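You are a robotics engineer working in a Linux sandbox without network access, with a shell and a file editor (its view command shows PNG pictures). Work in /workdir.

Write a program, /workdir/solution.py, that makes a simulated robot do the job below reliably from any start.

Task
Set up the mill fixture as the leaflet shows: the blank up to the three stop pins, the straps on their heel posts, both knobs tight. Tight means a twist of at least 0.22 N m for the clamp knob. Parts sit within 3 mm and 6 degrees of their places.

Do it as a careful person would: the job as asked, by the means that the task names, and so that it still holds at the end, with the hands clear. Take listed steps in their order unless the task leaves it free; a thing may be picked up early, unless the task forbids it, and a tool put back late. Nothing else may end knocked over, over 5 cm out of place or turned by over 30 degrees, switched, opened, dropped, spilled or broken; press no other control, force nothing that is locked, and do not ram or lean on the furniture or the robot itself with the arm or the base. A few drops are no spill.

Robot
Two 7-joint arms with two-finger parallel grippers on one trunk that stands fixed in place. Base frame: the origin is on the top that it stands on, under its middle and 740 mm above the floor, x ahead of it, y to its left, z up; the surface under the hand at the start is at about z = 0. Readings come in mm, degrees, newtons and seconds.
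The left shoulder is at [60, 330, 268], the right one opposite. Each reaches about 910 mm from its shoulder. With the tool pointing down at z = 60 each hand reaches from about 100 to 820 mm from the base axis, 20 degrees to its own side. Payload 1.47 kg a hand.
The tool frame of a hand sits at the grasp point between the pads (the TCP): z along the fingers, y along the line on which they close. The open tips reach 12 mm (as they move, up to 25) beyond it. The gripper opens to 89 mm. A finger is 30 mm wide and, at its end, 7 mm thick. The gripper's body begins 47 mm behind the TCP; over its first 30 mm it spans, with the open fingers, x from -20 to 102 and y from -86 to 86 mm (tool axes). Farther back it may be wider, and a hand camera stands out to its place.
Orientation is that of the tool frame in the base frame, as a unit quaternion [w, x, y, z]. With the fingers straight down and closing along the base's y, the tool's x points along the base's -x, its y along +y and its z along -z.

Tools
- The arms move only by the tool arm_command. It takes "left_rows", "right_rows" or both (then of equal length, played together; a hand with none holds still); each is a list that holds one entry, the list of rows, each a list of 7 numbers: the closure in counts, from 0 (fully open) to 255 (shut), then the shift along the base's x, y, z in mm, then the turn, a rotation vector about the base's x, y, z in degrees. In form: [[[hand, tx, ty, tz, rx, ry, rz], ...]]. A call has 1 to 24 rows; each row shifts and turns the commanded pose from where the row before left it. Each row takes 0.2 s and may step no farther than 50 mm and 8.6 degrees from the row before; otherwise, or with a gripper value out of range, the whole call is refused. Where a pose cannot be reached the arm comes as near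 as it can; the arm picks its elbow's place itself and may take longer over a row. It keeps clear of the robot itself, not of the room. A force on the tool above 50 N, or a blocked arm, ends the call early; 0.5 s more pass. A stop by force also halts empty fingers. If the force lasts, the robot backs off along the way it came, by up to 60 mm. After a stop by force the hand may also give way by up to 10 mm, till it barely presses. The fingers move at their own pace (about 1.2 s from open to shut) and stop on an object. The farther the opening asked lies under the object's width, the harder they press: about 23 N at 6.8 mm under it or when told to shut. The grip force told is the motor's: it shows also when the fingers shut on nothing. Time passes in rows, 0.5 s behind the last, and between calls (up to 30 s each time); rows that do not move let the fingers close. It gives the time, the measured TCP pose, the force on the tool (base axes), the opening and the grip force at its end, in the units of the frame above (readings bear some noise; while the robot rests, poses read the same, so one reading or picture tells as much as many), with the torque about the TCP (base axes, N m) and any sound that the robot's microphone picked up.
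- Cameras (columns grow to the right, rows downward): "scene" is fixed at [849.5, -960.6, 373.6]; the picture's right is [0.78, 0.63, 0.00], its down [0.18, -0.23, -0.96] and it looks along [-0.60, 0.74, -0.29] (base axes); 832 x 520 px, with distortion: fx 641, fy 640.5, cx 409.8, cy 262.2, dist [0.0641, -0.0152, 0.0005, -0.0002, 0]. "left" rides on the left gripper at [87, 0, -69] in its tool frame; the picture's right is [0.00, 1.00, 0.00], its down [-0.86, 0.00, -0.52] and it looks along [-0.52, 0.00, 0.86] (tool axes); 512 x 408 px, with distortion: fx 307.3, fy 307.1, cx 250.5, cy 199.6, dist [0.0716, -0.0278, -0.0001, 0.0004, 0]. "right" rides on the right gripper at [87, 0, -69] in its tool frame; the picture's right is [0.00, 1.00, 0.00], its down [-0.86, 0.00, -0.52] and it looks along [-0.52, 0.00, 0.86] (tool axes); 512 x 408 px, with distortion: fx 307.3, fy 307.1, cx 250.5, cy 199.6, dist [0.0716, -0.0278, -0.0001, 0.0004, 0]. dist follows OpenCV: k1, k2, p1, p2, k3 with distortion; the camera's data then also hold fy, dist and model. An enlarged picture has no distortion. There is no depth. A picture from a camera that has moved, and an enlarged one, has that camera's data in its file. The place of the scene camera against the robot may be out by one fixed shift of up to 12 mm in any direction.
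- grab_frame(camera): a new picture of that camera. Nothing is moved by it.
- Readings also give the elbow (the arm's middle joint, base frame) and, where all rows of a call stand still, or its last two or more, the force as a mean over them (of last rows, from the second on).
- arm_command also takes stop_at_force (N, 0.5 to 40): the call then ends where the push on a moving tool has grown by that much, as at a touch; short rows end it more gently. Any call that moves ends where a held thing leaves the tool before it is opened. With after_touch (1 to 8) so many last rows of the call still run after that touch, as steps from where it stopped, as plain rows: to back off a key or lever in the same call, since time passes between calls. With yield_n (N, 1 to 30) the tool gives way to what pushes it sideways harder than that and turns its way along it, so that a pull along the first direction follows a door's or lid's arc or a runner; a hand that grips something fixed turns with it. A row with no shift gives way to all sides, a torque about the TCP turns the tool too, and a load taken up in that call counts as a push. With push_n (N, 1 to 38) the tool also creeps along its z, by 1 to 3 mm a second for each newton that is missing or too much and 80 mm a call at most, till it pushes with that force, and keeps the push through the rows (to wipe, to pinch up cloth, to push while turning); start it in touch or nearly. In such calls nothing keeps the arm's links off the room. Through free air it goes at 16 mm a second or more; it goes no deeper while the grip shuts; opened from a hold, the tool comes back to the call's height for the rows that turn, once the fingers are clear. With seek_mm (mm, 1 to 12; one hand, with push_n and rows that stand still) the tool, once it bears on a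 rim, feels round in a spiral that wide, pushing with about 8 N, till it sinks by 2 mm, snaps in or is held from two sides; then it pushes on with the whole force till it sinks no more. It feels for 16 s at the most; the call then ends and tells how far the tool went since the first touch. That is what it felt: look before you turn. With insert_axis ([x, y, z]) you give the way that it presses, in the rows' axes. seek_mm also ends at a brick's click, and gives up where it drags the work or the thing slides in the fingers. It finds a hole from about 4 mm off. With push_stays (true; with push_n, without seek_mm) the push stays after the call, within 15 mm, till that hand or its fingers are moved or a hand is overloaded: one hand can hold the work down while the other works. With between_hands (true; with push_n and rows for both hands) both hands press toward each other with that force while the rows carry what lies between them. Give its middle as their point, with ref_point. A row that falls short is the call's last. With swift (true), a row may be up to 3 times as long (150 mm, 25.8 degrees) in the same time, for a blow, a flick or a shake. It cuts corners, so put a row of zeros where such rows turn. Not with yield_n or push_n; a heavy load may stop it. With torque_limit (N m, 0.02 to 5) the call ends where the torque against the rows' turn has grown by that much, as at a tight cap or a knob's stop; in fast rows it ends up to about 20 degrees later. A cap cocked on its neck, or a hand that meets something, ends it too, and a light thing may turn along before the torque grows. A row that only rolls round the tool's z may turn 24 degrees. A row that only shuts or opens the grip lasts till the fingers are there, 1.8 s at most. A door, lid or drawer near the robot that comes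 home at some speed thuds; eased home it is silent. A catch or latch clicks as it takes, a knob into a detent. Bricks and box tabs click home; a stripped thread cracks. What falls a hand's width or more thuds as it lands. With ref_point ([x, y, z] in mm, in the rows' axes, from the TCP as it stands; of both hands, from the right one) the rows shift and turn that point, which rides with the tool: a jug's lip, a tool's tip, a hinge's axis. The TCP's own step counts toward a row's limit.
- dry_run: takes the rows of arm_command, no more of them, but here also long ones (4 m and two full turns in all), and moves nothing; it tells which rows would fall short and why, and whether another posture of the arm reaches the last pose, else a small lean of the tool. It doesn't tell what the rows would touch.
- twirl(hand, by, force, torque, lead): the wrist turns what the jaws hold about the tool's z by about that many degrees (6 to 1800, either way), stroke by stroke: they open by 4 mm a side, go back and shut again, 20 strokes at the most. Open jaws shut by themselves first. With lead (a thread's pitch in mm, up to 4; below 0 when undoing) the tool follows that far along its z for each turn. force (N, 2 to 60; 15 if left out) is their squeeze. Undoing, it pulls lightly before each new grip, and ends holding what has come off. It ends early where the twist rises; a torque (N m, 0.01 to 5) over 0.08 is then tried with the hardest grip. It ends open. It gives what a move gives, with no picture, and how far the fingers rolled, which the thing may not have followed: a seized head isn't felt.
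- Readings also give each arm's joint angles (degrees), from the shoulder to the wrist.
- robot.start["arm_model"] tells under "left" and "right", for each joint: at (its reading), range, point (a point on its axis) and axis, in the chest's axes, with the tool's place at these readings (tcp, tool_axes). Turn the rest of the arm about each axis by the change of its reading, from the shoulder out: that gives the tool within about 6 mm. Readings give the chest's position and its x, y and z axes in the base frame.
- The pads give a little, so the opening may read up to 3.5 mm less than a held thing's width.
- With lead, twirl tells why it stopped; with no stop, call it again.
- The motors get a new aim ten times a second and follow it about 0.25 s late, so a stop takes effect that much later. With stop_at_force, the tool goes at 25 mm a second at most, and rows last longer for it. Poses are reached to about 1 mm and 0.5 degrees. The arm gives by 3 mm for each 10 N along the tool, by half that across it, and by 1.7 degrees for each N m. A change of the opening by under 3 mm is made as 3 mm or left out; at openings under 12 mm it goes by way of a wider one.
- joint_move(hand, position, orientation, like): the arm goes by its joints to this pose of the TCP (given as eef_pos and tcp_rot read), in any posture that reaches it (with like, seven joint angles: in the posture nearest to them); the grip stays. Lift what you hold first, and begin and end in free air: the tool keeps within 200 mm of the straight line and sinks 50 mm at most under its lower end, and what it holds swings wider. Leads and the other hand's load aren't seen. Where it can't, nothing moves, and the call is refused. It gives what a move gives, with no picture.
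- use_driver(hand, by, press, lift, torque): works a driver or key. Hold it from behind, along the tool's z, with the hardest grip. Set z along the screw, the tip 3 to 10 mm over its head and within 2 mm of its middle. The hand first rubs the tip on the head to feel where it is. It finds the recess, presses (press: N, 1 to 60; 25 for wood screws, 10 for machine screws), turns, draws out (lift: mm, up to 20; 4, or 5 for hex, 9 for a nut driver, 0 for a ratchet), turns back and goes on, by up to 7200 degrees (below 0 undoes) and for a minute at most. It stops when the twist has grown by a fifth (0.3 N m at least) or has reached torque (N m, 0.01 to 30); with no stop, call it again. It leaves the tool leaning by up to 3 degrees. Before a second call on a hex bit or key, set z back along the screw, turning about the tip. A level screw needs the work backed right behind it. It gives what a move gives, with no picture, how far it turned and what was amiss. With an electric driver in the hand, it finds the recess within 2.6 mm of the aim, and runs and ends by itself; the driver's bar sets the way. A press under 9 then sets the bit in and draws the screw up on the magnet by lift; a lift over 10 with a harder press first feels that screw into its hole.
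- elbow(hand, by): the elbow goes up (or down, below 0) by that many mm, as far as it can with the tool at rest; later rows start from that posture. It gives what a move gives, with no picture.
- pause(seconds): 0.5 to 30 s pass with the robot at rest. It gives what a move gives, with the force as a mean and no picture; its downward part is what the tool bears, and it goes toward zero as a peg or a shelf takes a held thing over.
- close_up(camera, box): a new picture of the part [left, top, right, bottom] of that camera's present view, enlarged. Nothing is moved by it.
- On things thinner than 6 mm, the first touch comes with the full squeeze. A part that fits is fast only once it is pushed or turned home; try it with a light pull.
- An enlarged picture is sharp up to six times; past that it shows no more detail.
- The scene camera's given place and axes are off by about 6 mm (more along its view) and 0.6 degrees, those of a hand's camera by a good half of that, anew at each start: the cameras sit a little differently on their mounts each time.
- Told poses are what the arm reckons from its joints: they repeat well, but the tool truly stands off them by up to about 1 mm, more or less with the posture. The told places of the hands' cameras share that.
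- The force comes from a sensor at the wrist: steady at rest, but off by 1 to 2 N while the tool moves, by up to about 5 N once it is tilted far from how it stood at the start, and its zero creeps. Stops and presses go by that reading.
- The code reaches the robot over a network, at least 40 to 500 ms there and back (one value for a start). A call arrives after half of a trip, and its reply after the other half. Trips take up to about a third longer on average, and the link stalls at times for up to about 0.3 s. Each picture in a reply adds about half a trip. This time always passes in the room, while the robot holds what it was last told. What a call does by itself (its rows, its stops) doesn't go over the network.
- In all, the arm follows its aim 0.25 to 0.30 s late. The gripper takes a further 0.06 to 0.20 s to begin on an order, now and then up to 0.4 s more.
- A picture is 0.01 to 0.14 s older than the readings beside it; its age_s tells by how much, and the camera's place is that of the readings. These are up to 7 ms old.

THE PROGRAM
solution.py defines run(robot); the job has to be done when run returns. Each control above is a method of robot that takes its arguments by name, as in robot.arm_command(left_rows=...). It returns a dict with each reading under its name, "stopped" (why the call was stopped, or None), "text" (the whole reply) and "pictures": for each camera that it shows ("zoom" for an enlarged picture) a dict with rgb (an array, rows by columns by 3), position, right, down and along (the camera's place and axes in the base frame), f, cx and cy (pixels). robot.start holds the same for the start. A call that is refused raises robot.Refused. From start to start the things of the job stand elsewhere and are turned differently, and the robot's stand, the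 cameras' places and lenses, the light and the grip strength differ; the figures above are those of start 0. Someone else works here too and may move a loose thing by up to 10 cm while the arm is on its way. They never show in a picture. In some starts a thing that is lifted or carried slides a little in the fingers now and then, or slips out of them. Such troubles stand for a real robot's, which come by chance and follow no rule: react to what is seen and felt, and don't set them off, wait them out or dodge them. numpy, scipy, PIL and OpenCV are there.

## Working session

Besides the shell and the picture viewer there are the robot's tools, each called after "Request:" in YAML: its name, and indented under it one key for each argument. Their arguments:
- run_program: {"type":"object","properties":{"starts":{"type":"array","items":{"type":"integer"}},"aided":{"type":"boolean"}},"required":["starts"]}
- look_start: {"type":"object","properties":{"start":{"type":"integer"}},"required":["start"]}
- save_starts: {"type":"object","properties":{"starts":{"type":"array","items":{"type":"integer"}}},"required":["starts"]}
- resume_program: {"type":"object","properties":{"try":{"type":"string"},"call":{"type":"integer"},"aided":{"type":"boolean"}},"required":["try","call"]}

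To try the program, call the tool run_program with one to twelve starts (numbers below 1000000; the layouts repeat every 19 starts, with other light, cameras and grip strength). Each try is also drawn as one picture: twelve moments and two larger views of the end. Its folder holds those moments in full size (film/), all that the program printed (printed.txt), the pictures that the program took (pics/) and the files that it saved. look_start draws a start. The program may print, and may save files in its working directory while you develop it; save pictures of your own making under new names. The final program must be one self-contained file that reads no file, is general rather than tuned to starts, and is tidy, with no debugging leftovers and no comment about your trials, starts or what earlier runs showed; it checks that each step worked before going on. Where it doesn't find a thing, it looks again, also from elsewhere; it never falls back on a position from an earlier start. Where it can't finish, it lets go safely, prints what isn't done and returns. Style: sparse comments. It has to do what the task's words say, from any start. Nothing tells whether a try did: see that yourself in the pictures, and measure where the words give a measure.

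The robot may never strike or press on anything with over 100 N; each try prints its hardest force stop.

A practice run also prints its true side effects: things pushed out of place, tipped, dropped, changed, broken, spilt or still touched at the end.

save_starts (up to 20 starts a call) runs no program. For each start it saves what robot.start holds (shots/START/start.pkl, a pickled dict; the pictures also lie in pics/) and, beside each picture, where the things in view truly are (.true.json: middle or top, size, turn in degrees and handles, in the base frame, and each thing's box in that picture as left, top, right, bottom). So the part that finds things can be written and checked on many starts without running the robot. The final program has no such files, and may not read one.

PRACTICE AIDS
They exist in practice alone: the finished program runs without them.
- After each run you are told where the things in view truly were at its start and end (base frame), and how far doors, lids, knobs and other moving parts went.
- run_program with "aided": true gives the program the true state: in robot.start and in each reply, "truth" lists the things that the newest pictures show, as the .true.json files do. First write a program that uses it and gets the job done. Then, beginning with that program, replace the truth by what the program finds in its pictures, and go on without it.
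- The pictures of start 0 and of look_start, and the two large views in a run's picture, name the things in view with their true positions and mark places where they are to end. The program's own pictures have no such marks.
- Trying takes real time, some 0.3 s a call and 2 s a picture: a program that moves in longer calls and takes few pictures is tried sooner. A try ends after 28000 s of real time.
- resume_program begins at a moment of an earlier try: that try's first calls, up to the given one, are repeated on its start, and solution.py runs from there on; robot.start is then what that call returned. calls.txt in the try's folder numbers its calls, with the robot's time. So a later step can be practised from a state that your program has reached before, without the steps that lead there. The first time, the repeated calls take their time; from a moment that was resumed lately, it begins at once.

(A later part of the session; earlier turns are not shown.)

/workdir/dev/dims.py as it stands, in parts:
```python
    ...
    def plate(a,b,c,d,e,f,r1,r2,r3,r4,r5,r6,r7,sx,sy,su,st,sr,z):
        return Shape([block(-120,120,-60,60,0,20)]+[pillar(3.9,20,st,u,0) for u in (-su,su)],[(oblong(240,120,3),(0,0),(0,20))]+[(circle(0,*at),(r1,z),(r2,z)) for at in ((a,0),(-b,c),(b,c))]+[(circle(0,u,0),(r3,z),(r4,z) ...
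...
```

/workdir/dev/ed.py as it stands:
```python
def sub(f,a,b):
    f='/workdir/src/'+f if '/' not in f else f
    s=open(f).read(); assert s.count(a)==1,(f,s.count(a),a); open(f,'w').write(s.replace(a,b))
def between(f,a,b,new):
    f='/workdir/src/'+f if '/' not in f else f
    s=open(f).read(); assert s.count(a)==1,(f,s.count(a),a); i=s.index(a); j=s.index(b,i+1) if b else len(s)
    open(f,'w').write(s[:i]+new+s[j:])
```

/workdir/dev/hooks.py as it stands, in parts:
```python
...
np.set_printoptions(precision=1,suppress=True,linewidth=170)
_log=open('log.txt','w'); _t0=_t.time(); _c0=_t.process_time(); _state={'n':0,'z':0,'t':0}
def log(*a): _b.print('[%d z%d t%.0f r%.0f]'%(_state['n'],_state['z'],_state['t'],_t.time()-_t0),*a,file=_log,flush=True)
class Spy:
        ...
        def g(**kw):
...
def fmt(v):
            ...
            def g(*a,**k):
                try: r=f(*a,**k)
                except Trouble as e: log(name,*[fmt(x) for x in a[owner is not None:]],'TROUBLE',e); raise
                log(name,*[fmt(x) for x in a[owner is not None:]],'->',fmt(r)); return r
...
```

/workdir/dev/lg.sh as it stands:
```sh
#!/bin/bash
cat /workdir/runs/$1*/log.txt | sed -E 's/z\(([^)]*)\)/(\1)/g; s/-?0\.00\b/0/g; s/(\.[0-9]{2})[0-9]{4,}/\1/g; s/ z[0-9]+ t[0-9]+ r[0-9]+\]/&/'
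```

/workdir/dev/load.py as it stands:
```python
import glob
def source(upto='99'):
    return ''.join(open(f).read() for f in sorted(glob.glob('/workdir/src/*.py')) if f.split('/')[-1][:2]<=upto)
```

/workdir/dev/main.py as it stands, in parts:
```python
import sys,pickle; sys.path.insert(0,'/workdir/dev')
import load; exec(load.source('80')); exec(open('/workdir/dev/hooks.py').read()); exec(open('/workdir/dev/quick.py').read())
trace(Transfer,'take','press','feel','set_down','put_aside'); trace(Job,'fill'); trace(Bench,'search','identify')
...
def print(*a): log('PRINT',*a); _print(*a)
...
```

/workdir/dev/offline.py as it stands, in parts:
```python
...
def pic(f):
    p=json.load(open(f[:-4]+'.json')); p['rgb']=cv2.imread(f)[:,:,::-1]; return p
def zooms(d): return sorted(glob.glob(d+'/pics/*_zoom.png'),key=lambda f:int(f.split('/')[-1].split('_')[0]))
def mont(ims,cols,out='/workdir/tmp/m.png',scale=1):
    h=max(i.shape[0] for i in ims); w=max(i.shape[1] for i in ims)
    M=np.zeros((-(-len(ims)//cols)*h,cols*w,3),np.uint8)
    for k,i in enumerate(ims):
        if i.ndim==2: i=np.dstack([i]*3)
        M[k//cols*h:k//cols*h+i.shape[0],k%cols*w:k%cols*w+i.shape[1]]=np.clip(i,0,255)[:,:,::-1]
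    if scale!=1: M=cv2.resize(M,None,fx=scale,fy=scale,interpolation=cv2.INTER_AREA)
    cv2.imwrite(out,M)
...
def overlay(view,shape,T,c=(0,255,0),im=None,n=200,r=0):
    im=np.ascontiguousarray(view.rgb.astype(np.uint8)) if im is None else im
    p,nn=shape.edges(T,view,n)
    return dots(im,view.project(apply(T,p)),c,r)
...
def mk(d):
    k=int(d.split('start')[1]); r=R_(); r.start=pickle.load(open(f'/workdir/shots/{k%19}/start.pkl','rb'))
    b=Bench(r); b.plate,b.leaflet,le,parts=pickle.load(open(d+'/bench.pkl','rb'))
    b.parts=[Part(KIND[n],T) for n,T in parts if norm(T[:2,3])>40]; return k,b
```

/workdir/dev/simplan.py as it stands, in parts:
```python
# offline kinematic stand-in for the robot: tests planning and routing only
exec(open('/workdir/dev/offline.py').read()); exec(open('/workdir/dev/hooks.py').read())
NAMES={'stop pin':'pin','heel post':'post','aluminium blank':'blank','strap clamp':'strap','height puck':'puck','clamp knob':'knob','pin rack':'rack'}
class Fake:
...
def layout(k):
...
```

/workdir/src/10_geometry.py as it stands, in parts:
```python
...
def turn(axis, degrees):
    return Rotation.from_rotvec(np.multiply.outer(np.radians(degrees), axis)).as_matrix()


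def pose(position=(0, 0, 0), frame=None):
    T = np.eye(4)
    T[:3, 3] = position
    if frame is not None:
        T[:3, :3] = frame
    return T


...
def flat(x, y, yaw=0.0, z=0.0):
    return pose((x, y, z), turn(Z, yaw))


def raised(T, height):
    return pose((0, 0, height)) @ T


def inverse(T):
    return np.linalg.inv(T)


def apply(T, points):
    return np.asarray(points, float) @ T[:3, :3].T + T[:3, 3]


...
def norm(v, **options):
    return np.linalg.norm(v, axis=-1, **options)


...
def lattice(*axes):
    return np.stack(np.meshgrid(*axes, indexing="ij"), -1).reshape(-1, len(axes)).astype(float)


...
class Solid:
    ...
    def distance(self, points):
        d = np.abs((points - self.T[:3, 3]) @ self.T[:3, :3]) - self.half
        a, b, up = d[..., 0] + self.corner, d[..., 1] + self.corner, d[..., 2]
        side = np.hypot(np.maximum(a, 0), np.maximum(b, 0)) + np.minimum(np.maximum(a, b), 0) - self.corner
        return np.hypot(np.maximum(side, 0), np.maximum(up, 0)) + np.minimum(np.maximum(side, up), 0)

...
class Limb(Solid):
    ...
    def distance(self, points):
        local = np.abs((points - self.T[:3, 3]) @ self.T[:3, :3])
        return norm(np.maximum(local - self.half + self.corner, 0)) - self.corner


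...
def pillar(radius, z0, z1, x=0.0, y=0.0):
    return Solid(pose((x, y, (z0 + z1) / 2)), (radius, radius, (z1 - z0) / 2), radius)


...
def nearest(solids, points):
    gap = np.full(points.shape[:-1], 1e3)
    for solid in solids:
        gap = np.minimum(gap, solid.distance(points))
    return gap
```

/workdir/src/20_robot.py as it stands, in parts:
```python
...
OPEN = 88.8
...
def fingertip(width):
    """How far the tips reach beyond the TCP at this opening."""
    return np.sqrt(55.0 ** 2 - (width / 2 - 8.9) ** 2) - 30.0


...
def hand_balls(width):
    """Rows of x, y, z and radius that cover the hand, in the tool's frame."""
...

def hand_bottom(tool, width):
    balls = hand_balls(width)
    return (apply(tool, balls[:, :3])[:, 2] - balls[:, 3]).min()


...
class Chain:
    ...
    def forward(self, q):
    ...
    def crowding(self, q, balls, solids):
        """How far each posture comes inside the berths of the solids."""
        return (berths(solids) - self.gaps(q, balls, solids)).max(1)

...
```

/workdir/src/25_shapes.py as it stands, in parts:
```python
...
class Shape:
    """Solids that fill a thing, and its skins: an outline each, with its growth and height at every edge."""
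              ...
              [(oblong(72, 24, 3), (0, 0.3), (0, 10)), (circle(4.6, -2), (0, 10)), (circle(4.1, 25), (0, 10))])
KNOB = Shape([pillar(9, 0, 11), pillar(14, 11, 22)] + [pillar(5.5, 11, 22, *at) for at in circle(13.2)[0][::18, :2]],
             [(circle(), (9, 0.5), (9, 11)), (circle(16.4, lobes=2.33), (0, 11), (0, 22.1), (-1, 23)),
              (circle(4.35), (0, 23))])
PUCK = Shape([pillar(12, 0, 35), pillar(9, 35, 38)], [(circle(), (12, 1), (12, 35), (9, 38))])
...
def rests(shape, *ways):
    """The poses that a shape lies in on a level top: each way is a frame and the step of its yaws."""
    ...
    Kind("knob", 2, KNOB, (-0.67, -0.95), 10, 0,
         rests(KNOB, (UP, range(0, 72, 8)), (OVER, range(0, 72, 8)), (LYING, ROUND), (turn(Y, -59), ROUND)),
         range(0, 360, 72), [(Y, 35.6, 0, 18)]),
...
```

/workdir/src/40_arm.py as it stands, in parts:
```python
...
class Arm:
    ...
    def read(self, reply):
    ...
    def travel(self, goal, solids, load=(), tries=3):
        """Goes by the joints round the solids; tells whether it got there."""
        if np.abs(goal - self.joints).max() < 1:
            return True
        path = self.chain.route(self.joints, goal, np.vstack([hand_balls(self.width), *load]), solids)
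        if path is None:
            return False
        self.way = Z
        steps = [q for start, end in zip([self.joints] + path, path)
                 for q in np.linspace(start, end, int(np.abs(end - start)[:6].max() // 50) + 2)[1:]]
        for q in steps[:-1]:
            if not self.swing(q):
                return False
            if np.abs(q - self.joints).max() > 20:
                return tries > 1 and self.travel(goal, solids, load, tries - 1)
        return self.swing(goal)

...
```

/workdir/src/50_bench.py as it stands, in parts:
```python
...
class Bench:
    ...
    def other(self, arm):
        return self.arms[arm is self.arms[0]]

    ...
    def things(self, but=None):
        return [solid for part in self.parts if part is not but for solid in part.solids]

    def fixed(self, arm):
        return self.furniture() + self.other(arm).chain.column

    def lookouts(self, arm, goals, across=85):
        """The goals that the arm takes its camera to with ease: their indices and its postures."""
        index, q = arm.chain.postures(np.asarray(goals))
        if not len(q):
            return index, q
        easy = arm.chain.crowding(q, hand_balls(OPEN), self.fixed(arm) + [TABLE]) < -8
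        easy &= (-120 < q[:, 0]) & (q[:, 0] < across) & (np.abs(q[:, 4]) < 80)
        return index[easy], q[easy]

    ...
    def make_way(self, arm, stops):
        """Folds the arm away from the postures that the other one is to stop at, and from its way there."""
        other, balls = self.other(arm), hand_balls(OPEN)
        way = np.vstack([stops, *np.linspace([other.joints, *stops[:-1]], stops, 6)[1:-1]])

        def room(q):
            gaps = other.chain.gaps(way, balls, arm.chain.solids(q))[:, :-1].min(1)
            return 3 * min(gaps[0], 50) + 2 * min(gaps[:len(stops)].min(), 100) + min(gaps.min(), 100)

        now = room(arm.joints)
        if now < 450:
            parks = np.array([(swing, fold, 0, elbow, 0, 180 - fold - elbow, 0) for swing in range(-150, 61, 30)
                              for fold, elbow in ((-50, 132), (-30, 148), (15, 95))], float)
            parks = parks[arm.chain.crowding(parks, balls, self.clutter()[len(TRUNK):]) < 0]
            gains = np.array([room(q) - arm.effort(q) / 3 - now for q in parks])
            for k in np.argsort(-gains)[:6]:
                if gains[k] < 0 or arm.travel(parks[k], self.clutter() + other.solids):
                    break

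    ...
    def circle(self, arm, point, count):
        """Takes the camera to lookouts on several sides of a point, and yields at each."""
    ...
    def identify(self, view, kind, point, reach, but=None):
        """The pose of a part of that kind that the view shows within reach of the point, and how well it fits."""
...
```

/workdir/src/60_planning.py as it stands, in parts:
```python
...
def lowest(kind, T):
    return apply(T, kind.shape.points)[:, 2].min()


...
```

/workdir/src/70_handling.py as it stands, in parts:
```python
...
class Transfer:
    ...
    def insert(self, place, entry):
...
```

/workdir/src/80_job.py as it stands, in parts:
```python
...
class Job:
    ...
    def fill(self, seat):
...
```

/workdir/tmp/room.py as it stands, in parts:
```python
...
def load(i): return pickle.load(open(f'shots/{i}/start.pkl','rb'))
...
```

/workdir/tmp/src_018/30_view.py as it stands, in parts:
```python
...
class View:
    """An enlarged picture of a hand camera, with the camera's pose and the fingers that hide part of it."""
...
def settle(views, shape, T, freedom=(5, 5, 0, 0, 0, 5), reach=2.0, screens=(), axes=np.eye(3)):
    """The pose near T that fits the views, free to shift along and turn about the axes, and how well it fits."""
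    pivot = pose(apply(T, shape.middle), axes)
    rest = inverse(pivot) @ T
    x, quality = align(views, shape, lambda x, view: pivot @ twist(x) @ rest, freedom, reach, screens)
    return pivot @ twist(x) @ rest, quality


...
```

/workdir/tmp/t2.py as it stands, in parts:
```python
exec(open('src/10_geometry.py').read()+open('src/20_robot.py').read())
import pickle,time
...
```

```bash
cd /workdir; dev/lg.sh 024_start61 | awk -F'[][ ]' '$2>=299 && $2<=323' | cut -c1-250; echo; dev/lg.sh 024_start62 | awk -F'[][ ]' '$2>=700 && $2<=737' | cut -c1-420; echo; dev/lg.sh 024_start58 | awk -F'[][ ]' '$2>=418' | cut -c1-220; sed -n 700,738p runs/024_start62/calls.txt | cut -c1-170
```

```text
[299 z98 t464 r552] take st7<425.5 430.6 23.2 y-24.5 (-0.46 0.21 -0.87)> st21<220.3 -81.9 23.6 y90.0 (0 0.87 -0.50)> -> None
[303 z98 t471 r565] set_down arr(2, 4, 4) TROUBLE the blank cannot be brought to its place
[303 z98 t471 r565] PRINT blank: the blank cannot be brought to its place
[312 z99 t490 r588]    regard <-18.6 0.0 14.9 y-89.7 (0.85 0.01 -0.53)> 0.35 <-15.5 0.0 19.8 y-89.6 (0.86 0.01 -0.51)> 0.86
[319 z100 t502 r603]    regard <-15.2 -0.1 20.2 y-89.5 (0.84 0.02 -0.55)> 0.79 <-14.9 0.0 20.0 y-89.7 (0.84 0.01 -0.55)> 0.82
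[321 z100 t509 r612]   stopped arm_command stopped in row 8 (left hand): touch
[321 z100 t509 r612] press <232.8 -78.4 20.0 y-89.0 (-1.00 -0.02 0)> 0 -> 0.17
[322 z100 t510 r613] set_down arr(24, 4, 4) -> None
[322 z100 t510 r613] put_aside -> None

[700 z214 t1210 r1373] take st18<426.1 -416.2 27.3 y119.7 (-0.43 0.75 -0.50)> st0<154.7 -84.3 31.0 y72.0 (-0.15 -0.48 -0.87)> -> None
[705 z215 t1218 r1384]    regard <5.8 0.9 33.4 y1.3 (-0.52 -0.01 -0.86)> 0.18 <0.9 0.5 35.8 y2.2 (-0.66 0 -0.75)> 0.50
[708 z215 t1223 r1391] REFUSED joint_move it found no way there; nothing moved [ 286. -111.  160.] [  11.  -14.   -5.  159. -115.  -38. -144.] from [[0, -50, 0, 132, 0, 98, 0], [30, -14, -1, 151, -72, 6, -90]]
[713 z216 t1229 r1399]    regard <1.2 0.6 35.6 y5.4 (-0.66 0 -0.75)> 0.51 <1.1 0.6 35.7 y4.2 (-0.66 -0.01 -0.75)> 0.51
[715 z216 t1236 r1408] press <151.2 -95.0 -0.5 y-72.0 (0 0 1.00)> 0 -> -1.10
[716 z216 t1237 r1409] set_down arr(5, 4, 4) -> None
[717 z216 t1239 r1410]   text arm_command left_gripper_width: 76.3 | right_gripper_width: 45.0 | right hand out of reach, approached as far as the arm can: row 2 (row 2: the arm would meet the robot's body; short by 13.0 mm and 0.0 degrees)
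[718 z216 t1240 r1412]   text arm_command left_gripper_width: 76.3 | right_gripper_width: 45.0 | right hand out of reach, approached as far as the arm can: row 1 (row 1: the arm would meet the robot's body; short by 16.0 mm and 0.0 degrees)
[723 z218 t1246 r1421] identify View knob [ 378.9 -209.6   11.5] 20.91 -> (<398.7 -226.0 35.4 y-49.1 (-0.65 0.76 0)>, 0)
[724 z218 t1249 r1423]   text arm_command left_gripper_width: 76.3 | right_gripper_width: 45.0 | right hand out of reach, approached as far as the arm can: row 1 (row 1: the arm would meet the robot's body; short by 16.0 mm and 0.0 degrees)
[736 z220 t1292 r1480] identify View knob [ 406.2 -183.3   11.5] 20.91 -> (<413.6 -227.3 27.4 y-60.5 (-0.42 0.75 0.52)>, 0)

[418 z118 t674 r780] take st41<201.1 -73.7 31.0 y-113.0 (0.20 0.46 -0.87)> st16<270.0 136.4 47.5 y60.4 (0.43 0.75 -0.50)> -> None
[421 z118 t677 r786] REFUSED joint_move it found no way there; nothing moved [266. 139. 144.] [ 78.  -1.   2. 146. -44.  84. 152.] from [[75, 18, 4, 110, -17, 79, -25], [30, -50, 0, 132, 0, 98, 0]]
[425 z119 t684 r794]    regard <-19.8 0.2 37.3 y-175.8 (0.87 -0.01 -0.49)> 0.77 <-19.9 0.2 37.3 y-175.7 (0.87 -0.01 -0.49)> 0.77
[427 z120 t688 r801]    regard <-19.9 0.2 37.4 y-176.0 (0.87 -0.01 -0.49)> 0.75 <-19.9 0.2 37.4 y-176.0 (0.87 -0.01 -0.49)> 0.74
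[428 z121 t688 r803]    plate False <-1.2 -1.6 0.5 y0.2 (0 0 1.00)> 0.91
[433 z121 t697 r813] press <280.7 157.3 7.6 y-134.5 (0 0 1.00)> 20 -> -0.61
[435 z122 t699 r815]    plate False <-0.2 -0.3 -0.1 y0.1 (0 0 1.00)> 0.88
[435 z122 t699 r815] offset heel post 2 <-1.4 0.3 -4.3 y-0.0 (-0.02 -0.01 1.00)> 0.83
[435 z122 t699 r815] PRINT heel post 2: the post is not home
[436 z122 t701 r818] PRINT the post cannot be taken where it lies
[436 z122 t701 r818] PRINT Not done: heel post 2, strap 1, strap 2, knob 1, knob 2, height puck
700 1212.6 s joint_move
701 1215.0 s joint_move
702 1216.2 s joint_move
703 1217.5 s pause
704 1217.8 s close_up
705 1220.4 s joint_move
706 1222.7 s joint_move
707 1224.5 s joint_move
708 1226.0 s joint_move
709 1227.4 s joint_move
710 1228.6 s pause
711 1228.9 s close_up
712 1234.5 s arm_command
713 1236.0 s arm_command
714 1237.4 s arm_command
715 1238.6 s arm_command
716 1239.8 s arm_command
717 1242.4 s joint_move
718 1244.2 s joint_move
719 1245.5 s pause
720 1245.8 s close_up
721 1247.0 s close_up
722 1249.3 s arm_command
723 1268.4 s joint_move
724 1270.3 s joint_move
725 1277.0 s joint_move
726 1278.7 s joint_move
727 1281.4 s joint_move
728 1284.1 s joint_move
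729 1286.0 s joint_move
730 1287.9 s joint_move
731 1290.5 s joint_move
732 1291.8 s pause
733 1292.2 s close_up
734 1293.0 s close_up
735 1297.0 s joint_move
736 1299.0 s joint_move
737 1300.4 s pause
738 1300.7 s close_up
```

```bash
cd /workdir; cat > tmp/k1.py <<'E'
exec(open('/workdir/dev/offline.py').read()); exec(open('/workdir/dev/hooks.py').read().replace("open('log.txt','w')","sys.stdout"))
d='/workdir/runs/024_start62'; k,b=mk(d); z=zooms(d); le=pickle.load(open(d+'/bench.pkl','rb'))[2]
ims=[]; kind=KIND['knob']; b.parts=[]
for n,pt in ((153,(418,-401,11.5)),(156,(420,-409,11.5)),(227,(153.8,-10.8,11.5)),(230,(155.3,-15.6,11.5))):
    best=None
    for e in le:
        v=View(pic(z[n-1]),e,OPEN)
        T,q=b.identify(v,kind,np.array(pt),21)
        if best is None or q>best[1]: best=(T,q,v)
    T,q,v=best; print(n,fmt(T),q)
    T2,q2=settle([v],KNOB,T,(3,3,1,8,8,8),2); T2,q2=settle([v],KNOB,T2,(3,3,1,8,8,8),1); print('  free',fmt(T2),q2,T2[2,:3].round(2).tolist(),lowest(kind,T2))
    ims+=[overlay(v,KNOB,T,r=1),overlay(v,KNOB,T2,r=1)]
mont(ims,4,scale=.8)
E
cd tmp; python3 k1.py
```

```text
153 <410.9 -388.7 16.1 y119.8 z(0.50 -0.87 0.00)> 0.5375624470032787
  free <410.9 -388.7 16.0 y-146.2 z(0.49 -0.87 -0.00)> 0.5241708369264989 [1.0, -0.02, -0.0] -0.32459524546385055
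156 <410.5 -388.9 16.1 y119.8 z(0.50 -0.87 0.00)> 0.617043513278456
  free <410.4 -388.6 16.6 y-71.2 z(0.50 -0.87 -0.01)> 0.6344728789750803 [1.0, -0.0, -0.01] 0.26367239886951666
227 <150.7 -19.1 8.1 y-102.0 z(0.18 0.84 0.52)> 0.36900537027969077
  free <152.1 -19.0 10.3 y-100.8 z(0.15 0.80 0.58)> 0.6246895421262996 [0.81, 0.0, 0.58] 3.250438056486945
230 <153.3 -27.0 8.1 y-100.6 z(0.16 0.84 0.52)> 0.4873659131369161
  free <153.3 -27.1 5.7 y-101.4 z(0.14 0.80 0.58)> 0.7192978775170382 [0.81, 0.01, 0.58] -1.306992839583092
```

View /workdir/tmp/m.png

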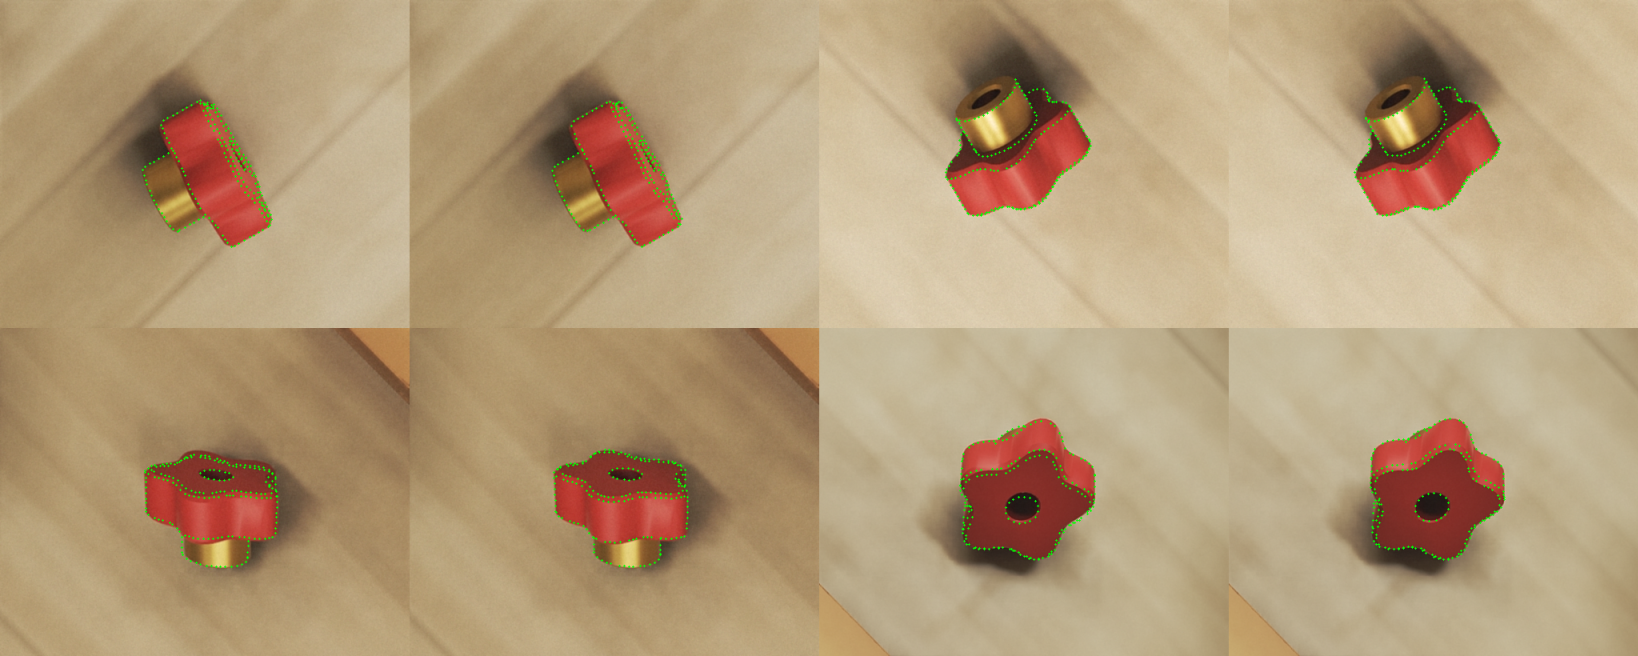

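```bash
cd /workdir; cp -r src tmp/src_024; cat > tmp/e1.py <<'E'
import sys; sys.path.insert(0,'/workdir/dev')
from ed import *
sub('25_shapes.py','''KNOB = Shape([pillar(9, 0, 11), pillar(14, 11, 22)]''','''KNOB = Shape([pillar(9, 0.5, 11), pillar(14, 11, 22)]''')
sub('25_shapes.py','''              (circle(4.35), (0, 23))])''','''              (circle(4.35), (0, 23)), (circle(4.35), (0, 0.5))])''')
sub('25_shapes.py','turn(Y, -59)','turn(Y, -54.5)')
sub('20_robot.py','''def hand_bottom(tool, width):''','''def hand_bulk(width):
    """The same with the space between the fingers filled."""
    between = lattice([0], np.linspace(-width / 2, width / 2, 5), [fingertip(width) - 14], [14])
    return np.vstack([hand_balls(width), between])


def hand_bottom(tool, width):''')
sub('40_arm.py','np.vstack([hand_balls(self.width), *load])','np.vstack([hand_bulk(self.width), *load])')
sub('50_bench.py','arm.chain.crowding(q, hand_balls(OPEN), self.fixed(arm)','arm.chain.crowding(q, hand_bulk(OPEN), self.fixed(arm)')
sub('50_bench.py','other, balls = self.other(arm), hand_balls(OPEN)','other, balls = self.other(arm), hand_bulk(OPEN)')
E
python3 tmp/e1.py; cd tmp; python3 k1.py; cat > k2.py <<'E'
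exec(open('/workdir/dev/offline.py').read())
k,b=mk('/workdir/runs/024_start57'); a=b.arms[0]
for f,e in ((-50,132),(-30,148),(15,95),(12,78),(5,85),(0,90)):
    print(f,e,a.chain.forward([0,f,0,e,0,180-f-e,0])[0][0][:3,3], a.chain.forward([0,f,0,e,0,180-f-e,0])[1][0,3])
E
python3 k2.py
```

```text
153 <410.9 -388.7 16.1 y119.8 z(0.50 -0.87 0.00)> 0.5384331058884414
  free <410.7 -388.7 15.7 y-146.7 z(0.50 -0.87 -0.00)> 0.5392811990112506 [1.0, -0.02, -0.0] -0.5524352586559633
156 <410.5 -388.9 16.1 y119.7 z(0.50 -0.87 0.00)> 0.5964412089829523
  free <410.4 -388.4 17.0 y-67.8 z(0.49 -0.87 -0.01)> 0.6137024119044042 [1.0, -0.0, -0.01] 0.6774890666153048
227 <154.8 -25.9 7.0 y-100.7 z(0.15 0.80 0.58)> 0.6374697612366782
  free <154.8 -26.0 7.1 y-100.8 z(0.15 0.80 0.58)> 0.6263787799912428 [0.82, 0.0, 0.58] 0.027355703058963954
230 <153.4 -26.6 7.0 y-100.8 z(0.15 0.80 0.58)> 0.7213865748328016
  free <153.3 -27.1 5.7 y-101.4 z(0.15 0.80 0.58)> 0.719328815289899 [0.82, 0.01, 0.58] -1.3187634300438988
-50 132 [273.8 329.9 374.3] [-130.6  329.9  496.7]
-30 148 [373.9 329.9 209. ] [-40.9 329.9 548.1]
15 95 [611.1 329.9 246.4] [186.7 329.9 537.6]
12 78 [591.  329.9 374.5] [172.4 329.9 543.8]
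5 85 [556.5 329.9 386.1] [138.  329.9 555.4]
0 90 [531.2 329.9 391.8] [112.6 329.9 561.1]
```

```bash
cd /workdir; python3 - <<'E'
import sys; sys.path.insert(0,'/workdir/dev')
from ed import *
sub('50_bench.py','(15, 95))]','(12, 78))]')
E
cat > dev/droptest.py <<'E'
import sys; _argv=sys.argv; sys.argv=sys.argv[:1]
exec(open('/workdir/dev/simplan.py').read())
def scene(seed):
    rng=np.random.default_rng(seed); k=seed%19
    r=Fake(k); job=r.job=Job(r); b=r.bench=job.bench; b.plate,b.leaflet,b.parts=layout(k)
    n=rng.integers(len(SEATS))
    for seat in SEATS[:n]:
        p=next(p for p in b.parts if p.kind is seat.kind and not p.seat); p.seat=seat; p.T=b.plate@seat.T
    seat=SEATS[n]; kind=seat.kind; same=[p for p in b.parts if p.kind is kind and not p.seat]; p=same[0]
    for q in same[1:]: q.kind=kind._replace(pinches=[])
    ways={'knob':[LYING]*4+[turn(Y,-54.5)]*3+[OVER,OVER,UP],'blank':[UP,ON_EDGE],'strap':[UP]*5+[ON_EDGE]}.get(kind.name,[LYING])
    way=ways[rng.integers(len(ways))]; rest=rests(kind.shape,(way,[0]))[0]
    solids=b.things(p)+b.fixed(b.arms[0])+b.arms[0].chain.column
    pts=np.vstack([kind.shape.points[::3],kind.shape.middle]); gap=lambda T:nearest(solids,apply(T,pts)).min()
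    tops=[PLATE.solids[0].at(b.plate)]+[q.solids[0] for q in b.parts if q.kind.name=='rack' or q.kind.name=='blank' and q.seat]
    for _ in range(1000):
        at=p.middle+rng.uniform(0,1)*((b.plate@seat.T)[:3,3]-p.middle)+rng.normal(0,15,3); yaw=rng.uniform(0,360)
        z=max([t.T[2,3]+t.half[2] for t in tops if t.distance(np.r_[at[:2],t.T[2,3]])<-3],default=0)
        if z and rng.random()<.5: continue
        T=flat(*at[:2],yaw,z)@rest
        if gap(raised(T,.3))>0: break
    where='top%.0f'%z if z else 'free'
    if not z:
        d=turn(Z,yaw)@Y
        for _ in range(int(rng.uniform(0,250 if way is LYING else 80))):
            if gap(pose(d)@T)<.2:
                where='touch'; m=apply(T,kind.shape.middle)
                if rng.random()<.6:
                    s=min(solids,key=lambda s:s.distance(apply(T,pts)).min()); g=np.array([s.distance(m+e)-s.distance(m-e) for e in (X,Y)]+[0]); g/=norm(g)
                    T2=flat(*(m+20*g)[:2],np.degrees(np.arctan2(g[1],g[0]))+rng.choice((90,-90)))@rest
                    if gap(T2)>.2:
                        for _ in range(60):
                            if gap(pose(-.5*g)@T2)>.2: T2=pose(-.5*g)@T2
                        T=T2; where='along'
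                break
            T=pose(d)@T
    p.T=T; near=min(solids,key=lambda s:s.distance(apply(raised(T,1.5),pts)).min())
    return r,job,b,seat,p,where+' near %s %.0f'%(near.half.round().astype(int).tolist(),near.distance(apply(raised(T,1.5),pts)).min())
def one(seed):
    r,job,b,seat,p,where=scene(seed); notes=[]; ch=job.choose; T0=p.T
    if apply(inverse(b.plate),p.middle)[1]<-400: return
    globals()['print']=lambda *a:notes.append(str(a[0]))
    def choose(kind,places):
        q=ch(kind,places); notes.append(f'{q.part.kind.name}:{"" if q.floor else "aside"}{q.cost:.0f}'); return q
    job.choose=choose; t0=time.time(); res='ok'
    try: job.fill(seat)
    except Stuck as e: res='FAIL'; notes.append(str(e))
    _b.print(seed,res,seat.name,fmt(T0),where,'t%.0f'%(time.time()-t0),r.worst[0],'; '.join(notes),flush=True)
if len(_argv)>1:
    for seed in eval(_argv[1]): one(seed)
E
cd tmp; (timeout 560 python3 ../dev/droptest.py "range(0,80)" > d0.txt 2>&1 &  timeout 560 python3 ../dev/droptest.py "range(80,160)" > d1.txt 2>&1; wait); cat d0.txt d1.txt | awk '{print $2}' | sort | uniq -c; cat d0.txt d1.txt | grep -v " ok " | cut -c1-230; echo; cat d0.txt d1.txt | grep " ok " | grep -E "cannot|no way|:(aside)?1[2-9][0-9]|:(aside)?[2-9][0-9][0-9]" | cut -c1-250
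```

```text
     56 FAIL
     67 ok
0 FAIL knob 2 <514.2 -404.1 7.0 y-31.4 z(-0.69 0.42 0.58)> free near [120, 60, 10] 1 t0 99 the knob cannot be taken where it lies
1 FAIL heel post 2 <280.6 163.7 29.1 y152.4 z(0.89 -0.46 0.00)> top20 near [120, 60, 10] 1 t1 99 the post cannot be taken where it lies
2 FAIL knob 2 <272.3 28.1 16.1 y-97.7 z(0.13 0.99 0.00)> free near [120, 60, 10] 46 t9 99 the knob cannot be taken where it lies
4 FAIL strap 2 <221.5 111.1 12.0 y-105.2 z(-0.96 0.26 0.00)> along near [6, 6, 6] 0 t85 46 knob:aside22; the strap cannot be taken where it lies
13 FAIL knob 2 <210.9 -181.6 23.0 y-67.1 z(-0.00 -0.00 -1.00)> free near [120, 60, 10] 93 t0 99 the knob cannot be taken where it lies
14 FAIL stop pin 2 <177.2 -46.3 7.0 y-162.6 z(0.95 0.30 0.00)> touch near [120, 60, 10] 1 t1 99 the pin cannot be taken where it lies
15 FAIL height puck <299.3 154.6 12.0 y168.2 z(0.98 -0.20 0.00)> touch near [120, 60, 10] 0 t22 99 the puck cannot be taken where it lies
17 FAIL knob 1 <117.2 49.3 23.0 y138.9 z(0.00 0.00 -1.00)> free near [120, 60, 10] 15 t0 99 the knob cannot be taken where it lies
18 FAIL knob 2 <366.8 267.1 16.1 y-95.0 z(0.09 1.00 0.00)> touch near [120, 60, 10] 1 t1 99 the knob cannot be taken where it lies
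22 FAIL knob 1 <235.3 337.6 16.1 y-4.4 z(-1.00 0.08 0.00)> free near [74, 74, 85] 77 t9 99 the knob cannot be taken where it lies
23 FAIL stop pin 1 <550.0 193.0 7.0 y149.5 z(0.86 -0.51 0.00)> free near [210, 151, 4] 2 t1 99 the pin cannot be taken where it lies
24 FAIL heel post 1 <427.2 -127.4 9.0 y134.8 z(0.70 -0.71 0.00)> along near [120, 60, 10] 4 t1 99 the post cannot be taken where it lies
28 FAIL strap 2 <283.5 164.1 31.9 y79.9 z(0.98 -0.18 0.00)> top20 near [120, 60, 10] 2 t40 99 the strap cannot be taken where it lies
29 FAIL height puck <230.2 129.8 12.0 y-76.3 z(-0.24 0.97 0.00)> touch near [120, 60, 10] 0 t25 99 the puck cannot be taken where it lies
31 FAIL strap 1 <213.4 -73.8 12.0 y14.3 z(0.25 -0.97 0.00)> free near [36, 12, 5] 86 t56 99 the strap cannot be taken where it lies
32 FAIL knob 2 <188.1 -6.0 35.5 y-164.7 z(0.96 0.26 0.00)> top19 near [120, 60, 10] 2 t1 99 the knob cannot be taken where it lies
34 FAIL stop pin 1 <261.8 190.6 27.2 y-76.1 z(-0.24 0.97 0.00)> top20 near [120, 60, 10] 2 t1 99 the pin cannot be taken where it lies
37 FAIL stop pin 2 <412.7 262.2 7.0 y-44.9 z(-0.71 0.71 0.00)> along near [120, 60, 10] 0 t0 99 the pin cannot be taken where it lies
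41 FAIL strap 2 <357.3 28.4 12.0 y-96.3 z(-0.99 0.11 0.00)> free near [120, 60, 10] 31 t60 99 the strap cannot be taken where it lies
42 FAIL stop pin 1 <582.9 275.1 7.0 y-8.8 z(-0.99 0.15 0.00)> touch near [100, 30, 11] 1 t0 99 the pin cannot be taken where it lies
43 FAIL heel post 2 <282.6 40.8 9.0 y-45.1 z(-0.71 0.71 0.00)> along near [100, 30, 11] 1 t1 99 the post cannot be taken where it lies
45 FAIL height puck <715.8 374.7 12.0 y44.4 z(-0.71 -0.70 0.00)> along near [100, 30, 11] 1 t0 99 the puck cannot be taken where it lies
46 FAIL heel post 2 <687.9 355.4 9.0 y30.6 z(-0.86 -0.51 0.00)> touch near [100, 30, 11] 0 t0 99 the post cannot be taken where it lies
47 FAIL stop pin 2 <397.1 149.4 26.9 y-74.5 z(-0.27 0.96 0.00)> top20 near [7, 7, 8] 1 t1 99 the pin cannot be taken where it lies
48 FAIL stop pin 2 <306.7 161.2 26.8 y-49.3 z(-0.65 0.76 0.00)> top20 near [120, 60, 10] 2 t91 99 pin:aside117; stop pin 2: the arm found no way to the pin; pin:aside177; stop pin 2: the arm found no way to the pin; pin:aside237; 
50 FAIL knob 1 <127.4 60.2 23.0 y-38.8 z(-0.00 -0.00 -1.00)> free near [78, 32, 20] 79 t1 99 the knob cannot be taken where it lies
51 FAIL heel post 1 <151.6 358.6 9.0 y78.0 z(-0.21 -0.98 0.00)> touch near [74, 74, 85] 1 t2 99 the post cannot be taken where it lies
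53 FAIL knob 1 <275.1 64.6 36.3 y-120.1 z(0.50 0.87 0.00)> top20 near [120, 60, 10] 2 t1 99 the knob cannot be taken where it lies
56 FAIL heel post 1 <492.6 87.4 9.0 y-61.1 z(-0.48 0.88 0.00)> along near [9, 9, 12] 7 t1 99 the post cannot be taken where it lies
57 FAIL stop pin 1 <204.4 -90.6 7.0 y56.3 z(-0.55 -0.83 0.00)> touch near [7, 7, 8] -0 t1 99 the pin cannot be taken where it lies
80 FAIL knob 2 <139.6 111.7 23.0 y80.6 z(0.00 -0.00 -1.00)> free near [78, 32, 20] 110 t1 99 the knob cannot be taken where it lies
82 FAIL strap 2 <176.1 73.5 12.0 y129.4 z(0.77 0.64 0.00)> free near [210, 151, 4] 76 t55 99 the strap cannot be taken where it lies
83 FAIL knob 1 <63.4 2.4 16.1 y81.7 z(-0.14 -0.99 0.00)> along near [44, 44, 22] 1 t0 99 the knob cannot be taken where it lies
86 FAIL height puck <271.6 181.2 12.0 y45.3 z(-0.70 -0.71 0.00)> along near [120, 60, 10] 1 t1 99 the puck cannot be taken where it lies
88 FAIL heel post 2 <570.1 103.5 9.0 y-129.4 z(0.63 0.77 0.00)> along near [210, 151, 4] 1 t0 99 the post cannot be taken where it lies
91 FAIL knob 1 <290.4 103.7 36.3 y24.1 z(-0.91 -0.41 0.00)> top20 near [120, 60, 10] 2 t0 99 the knob cannot be taken where it lies
93 FAIL height puck <520.9 198.5 12.0 y85.3 z(-0.08 -1.00 0.00)> touch near [100, 30, 11] 0 t0 99 the puck cannot be taken where it lies
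96 FAIL knob 2 <210.0 62.5 23.0 y-62.0 z(-0.00 -0.00 -1.00)> free near [120, 60, 10] 70 t0 99 the knob cannot be taken where it lies
99 FAIL height puck <352.7 259.8 12.0 y45.1 z(-0.71 -0.71 0.00)> along near [120, 60, 10] 1 t0 99 the puck cannot be taken where it lies
100 FAIL knob 1 <527.4 -411.7 23.0 y-145.3 z(-0.00 0.00 -1.00)> free near [120, 60, 10] 76 t0 99 the knob cannot be taken where it lies
102 FAIL heel post 1 <509.0 310.9 9.0 y135.0 z(0.71 -0.71 0.00)> along near [120, 60, 10] 1 t0 99 the post cannot be taken where it lies
104 FAIL strap 2 <286.7 149.7 31.9 y-88.6 z(-1.00 -0.02 0.00)> top20 near [120, 60, 10] 1 t40 99 the strap cannot be taken where it lies
105 FAIL blank <381.0 212.0 20.0 y164.1 z(0.27 0.96 0.00)> free near [100, 30, 11] 3 t94 99 the blank cannot be taken where it lies
106 FAIL strap 1 <184.3 44.0 32.5 y-173.3 z(-0.12 0.99 0.00)> top21 near [120, 60, 10] 1 t97 46 knob:aside14; the strap cannot be taken where it lies
107 FAIL stop pin 2 <355.8 66.8 7.0 y-134.9 z(0.71 0.71 0.00)> along near [120, 60, 10] 0 t0 99 the pin cannot be taken where it lies
110 FAIL strap 1 <143.6 -139.2 12.0 y-171.1 z(-0.15 0.99 0.00)> free near [74, 74, 85] 118 t101 99 the strap cannot be taken where it lies
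111 FAIL heel post 2 <495.3 345.6 9.0 y110.0 z(0.34 -0.94 0.00)> touch near [120, 60, 10] 1 t1 99 the post cannot be taken where it lies
114 FAIL stop pin 2 <284.6 -182.0 7.0 y-127.7 z(0.61 0.79 0.00)> free near [100, 30, 11] 5 t1 99 the pin cannot be taken where it lies
117 FAIL stop pin 2 <395.2 448.4 7.0 y-99.2 z(0.16 0.99 0.00)> along near [7, 7, 8] -0 t1 99 the pin cannot be taken where it lies
118 FAIL heel post 1 <506.2 251.6 29.0 y13.2 z(-0.97 -0.23 0.00)> top20 near [120, 60, 10] 2 t1 99 the post cannot be taken where it lies
122 FAIL knob 2 <237.3 224.2 23.0 y-178.0 z(-0.00 0.00 -1.00)> free near [120, 60, 10] 48 t1 99 the knob cannot be taken where it lies
124 FAIL knob 2 <117.6 -31.8 23.0 y146.1 z(0.00 0.00 -1.00)> free near [120, 60, 10] 52 t0 99 the knob cannot be taken where it lies
127 FAIL heel post 2 <137.5 29.6 9.0 y-149.2 z(0.86 0.51 0.00)> touch near [120, 60, 10] 0 t1 99 the post cannot be taken where it lies
132 FAIL knob 2 <328.3 204.9 35.7 y-140.4 z(0.77 0.64 0.00)> top20 near [120, 60, 10] 2 t1 99 the knob cannot be taken where it lies
135 FAIL heel post 2 <142.9 307.8 9.0 y-89.6 z(-0.01 1.00 0.00)> along near [74, 74, 85] 1 t1 99 the post cannot be taken where it lies
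136 FAIL height puck <539.1 332.8 12.0 y-135.1 z(0.71 0.71 0.00)> along near [100, 30, 11] 0 t1 99 the puck cannot be taken where it lies

6 ok heel post 1 <163.0 402.1 9.0 y118.8 z(0.48 -0.88 0.00)> free near [74, 74, 85] 42 t1 5 post:153
11 ok stop pin 2 <394.2 211.0 7.0 y-25.8 z(-0.90 0.44 0.00)> free near [100, 30, 11] 29 t5 2 pin:aside25; pin:127
21 ok blank <527.0 301.1 42.0 y71.0 z(0.95 -0.33 0.00)> top22 near [100, 30, 11] 2 t11 11 blank:aside137; blank:36
30 ok stop pin 2 <416.5 268.9 7.0 y-47.7 z(-0.67 0.74 0.00)> free near [40, 20, 12] 14 t5 18 pin:aside29; pin:126
38 ok stop pin 3 <141.2 16.9 7.0 y14.2 z(-0.97 -0.25 0.00)> free near [100, 30, 11] 49 t4 5 pin:aside54; pin:128
94 ok stop pin 1 <393.3 248.7 26.7 y94.4 z(0.08 -1.00 0.00)> top20 near [120, 60, 10] 2 t5 46 pin:aside34; pin:121
98 ok blank <736.7 521.9 20.0 y8.5 z(0.15 -0.99 0.00)> free near [100, 30, 11] 36 t3 17 blank:aside122; blank:20
101 ok blank <326.5 467.7 20.0 y-27.8 z(-0.47 -0.88 0.00)> free near [9, 9, 12] 76 t9 9 blank:aside121; blank:75
109 ok strap 1 <410.5 -195.7 0.0 y74.7 z(0.00 0.00 1.00)> touch near [120, 60, 10] 0 t2 13 strap:141
120 ok blank <269.9 399.8 20.0 y-157.5 z(-0.38 0.92 0.00)> free near [6, 6, 6] 49 t12 9 blank:aside161; blank:53
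123 ok stop pin 1 <709.2 504.9 7.0 y-67.6 z(-0.38 0.92 0.00)> free near [100, 30, 11] 146 t1 73 pin:122
125 ok heel post 1 <353.8 56.1 29.5 y-79.1 z(-0.19 0.98 0.00)> top21 near [120, 60, 10] 2 t1 73 post:134
131 ok heel post 2 <392.3 119.8 28.9 y-5.2 z(-1.00 0.09 0.00)> top20 near [120, 60, 10] 2 t12 32 post:aside130; post:16
142 ok stop pin 1 <506.3 466.8 7.0 y-33.0 z(-0.84 0.55 0.00)> free near [7, 7, 8] 98 t1 73 pin:125
```

```bash
cd /workdir; grep -n "GAP\|Grasp(\|\.width\b" src/60* src/70* src/80* | grep -v "^src/..*log(" | cut -c1-190; cat tmp/dbg3.py | head -40
```

```text
src/60_planning.py:3:GAP = 9.0
src/60_planning.py:49:            found.append(Grasp(cost, inverse(tool) @ T, width))
src/60_planning.py:56:    tips = apply(tools[0], lattice((-15, 15), [0], [fingertip(grasp.width)]))
src/60_planning.py:64:    balls = np.vstack([hand_balls(width), hand_balls(min(width + GAP, OPEN))])
src/60_planning.py:83:    balls = hand_balls(width + GAP)
src/60_planning.py:102:    return stances(bench, arm, alike(part.kind, T) @ inverse(grasp.hold), grasp.width, part, T, slants)
src/60_planning.py:121:                for place in stances(bench, arm, tools, grasp.width, part, goals[0])[:1]:
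src/70_handling.py:8:        self.hold, self.width = plan.grasp.hold, plan.grasp.width
src/70_handling.py:17:        return Grasp(0, self.hold, self.width)
src/70_handling.py:26:        if not -5 < self.arm.width - self.width < 3:
src/70_handling.py:38:        arm.grip(self.width + GAP)
src/70_handling.py:43:        rise = apply(part.T, self.kind.shape.points)[:, 2].max() + 6 - hand_bottom(tool, self.width + GAP)
src/70_handling.py:89:            for stance in stances(bench, arm, tools, self.width, self.part, goals[0])[:4]:
src/70_handling.py:119:        depth = min(self.T[2, 3] - goal[2, 3] + 3, hand_bottom(self.arm.tool, self.width) - floor - 1)
src/70_handling.py:157:            if stances(self.bench, self.arm, releases(goals, self.grasp, 0), self.width, self.part, goals[0]):
src/70_handling.py:169:        self.arm.grip(self.width + GAP)
import sys; A=sys.argv[1:]; sys.argv=['x']
exec(open('/workdir/dev/simplan.py').read())
r=Fake(11); job=Job(r); b=job.bench; b.plate,b.leaflet,b.parts=layout(11)
p=min([p for p in b.parts if p.kind.name=='strap'],key=lambda p:p.T[0,3]); b.parts=[p]
arm=b.arms[1]
for g in grasps(p.kind,p.T,p.T,0):
    tool=p.T@inverse(g.hold); solids=b.fixed(arm)+[TABLE]
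    balls = np.vstack([hand_balls(g.width), hand_balls(min(g.width + GAP, OPEN))])
    d=np.array([s.distance(apply(tool,balls[:,:3]))-balls[:,3] for s in solids])
    i,j=np.unravel_index(d.argmin(),d.shape)
    st=[picks(b,a,p,p.T,g) for a in b.arms] if d.min()>.6 else []
    _b.print('%.0f'%g.cost,g.width,fmt(tool),'gap %.1f'%d.min(),i,balls[j].round(),[[('%.0f'%s.cost,s.posture.round().tolist()) for s in x[:2]] for x in st])
```

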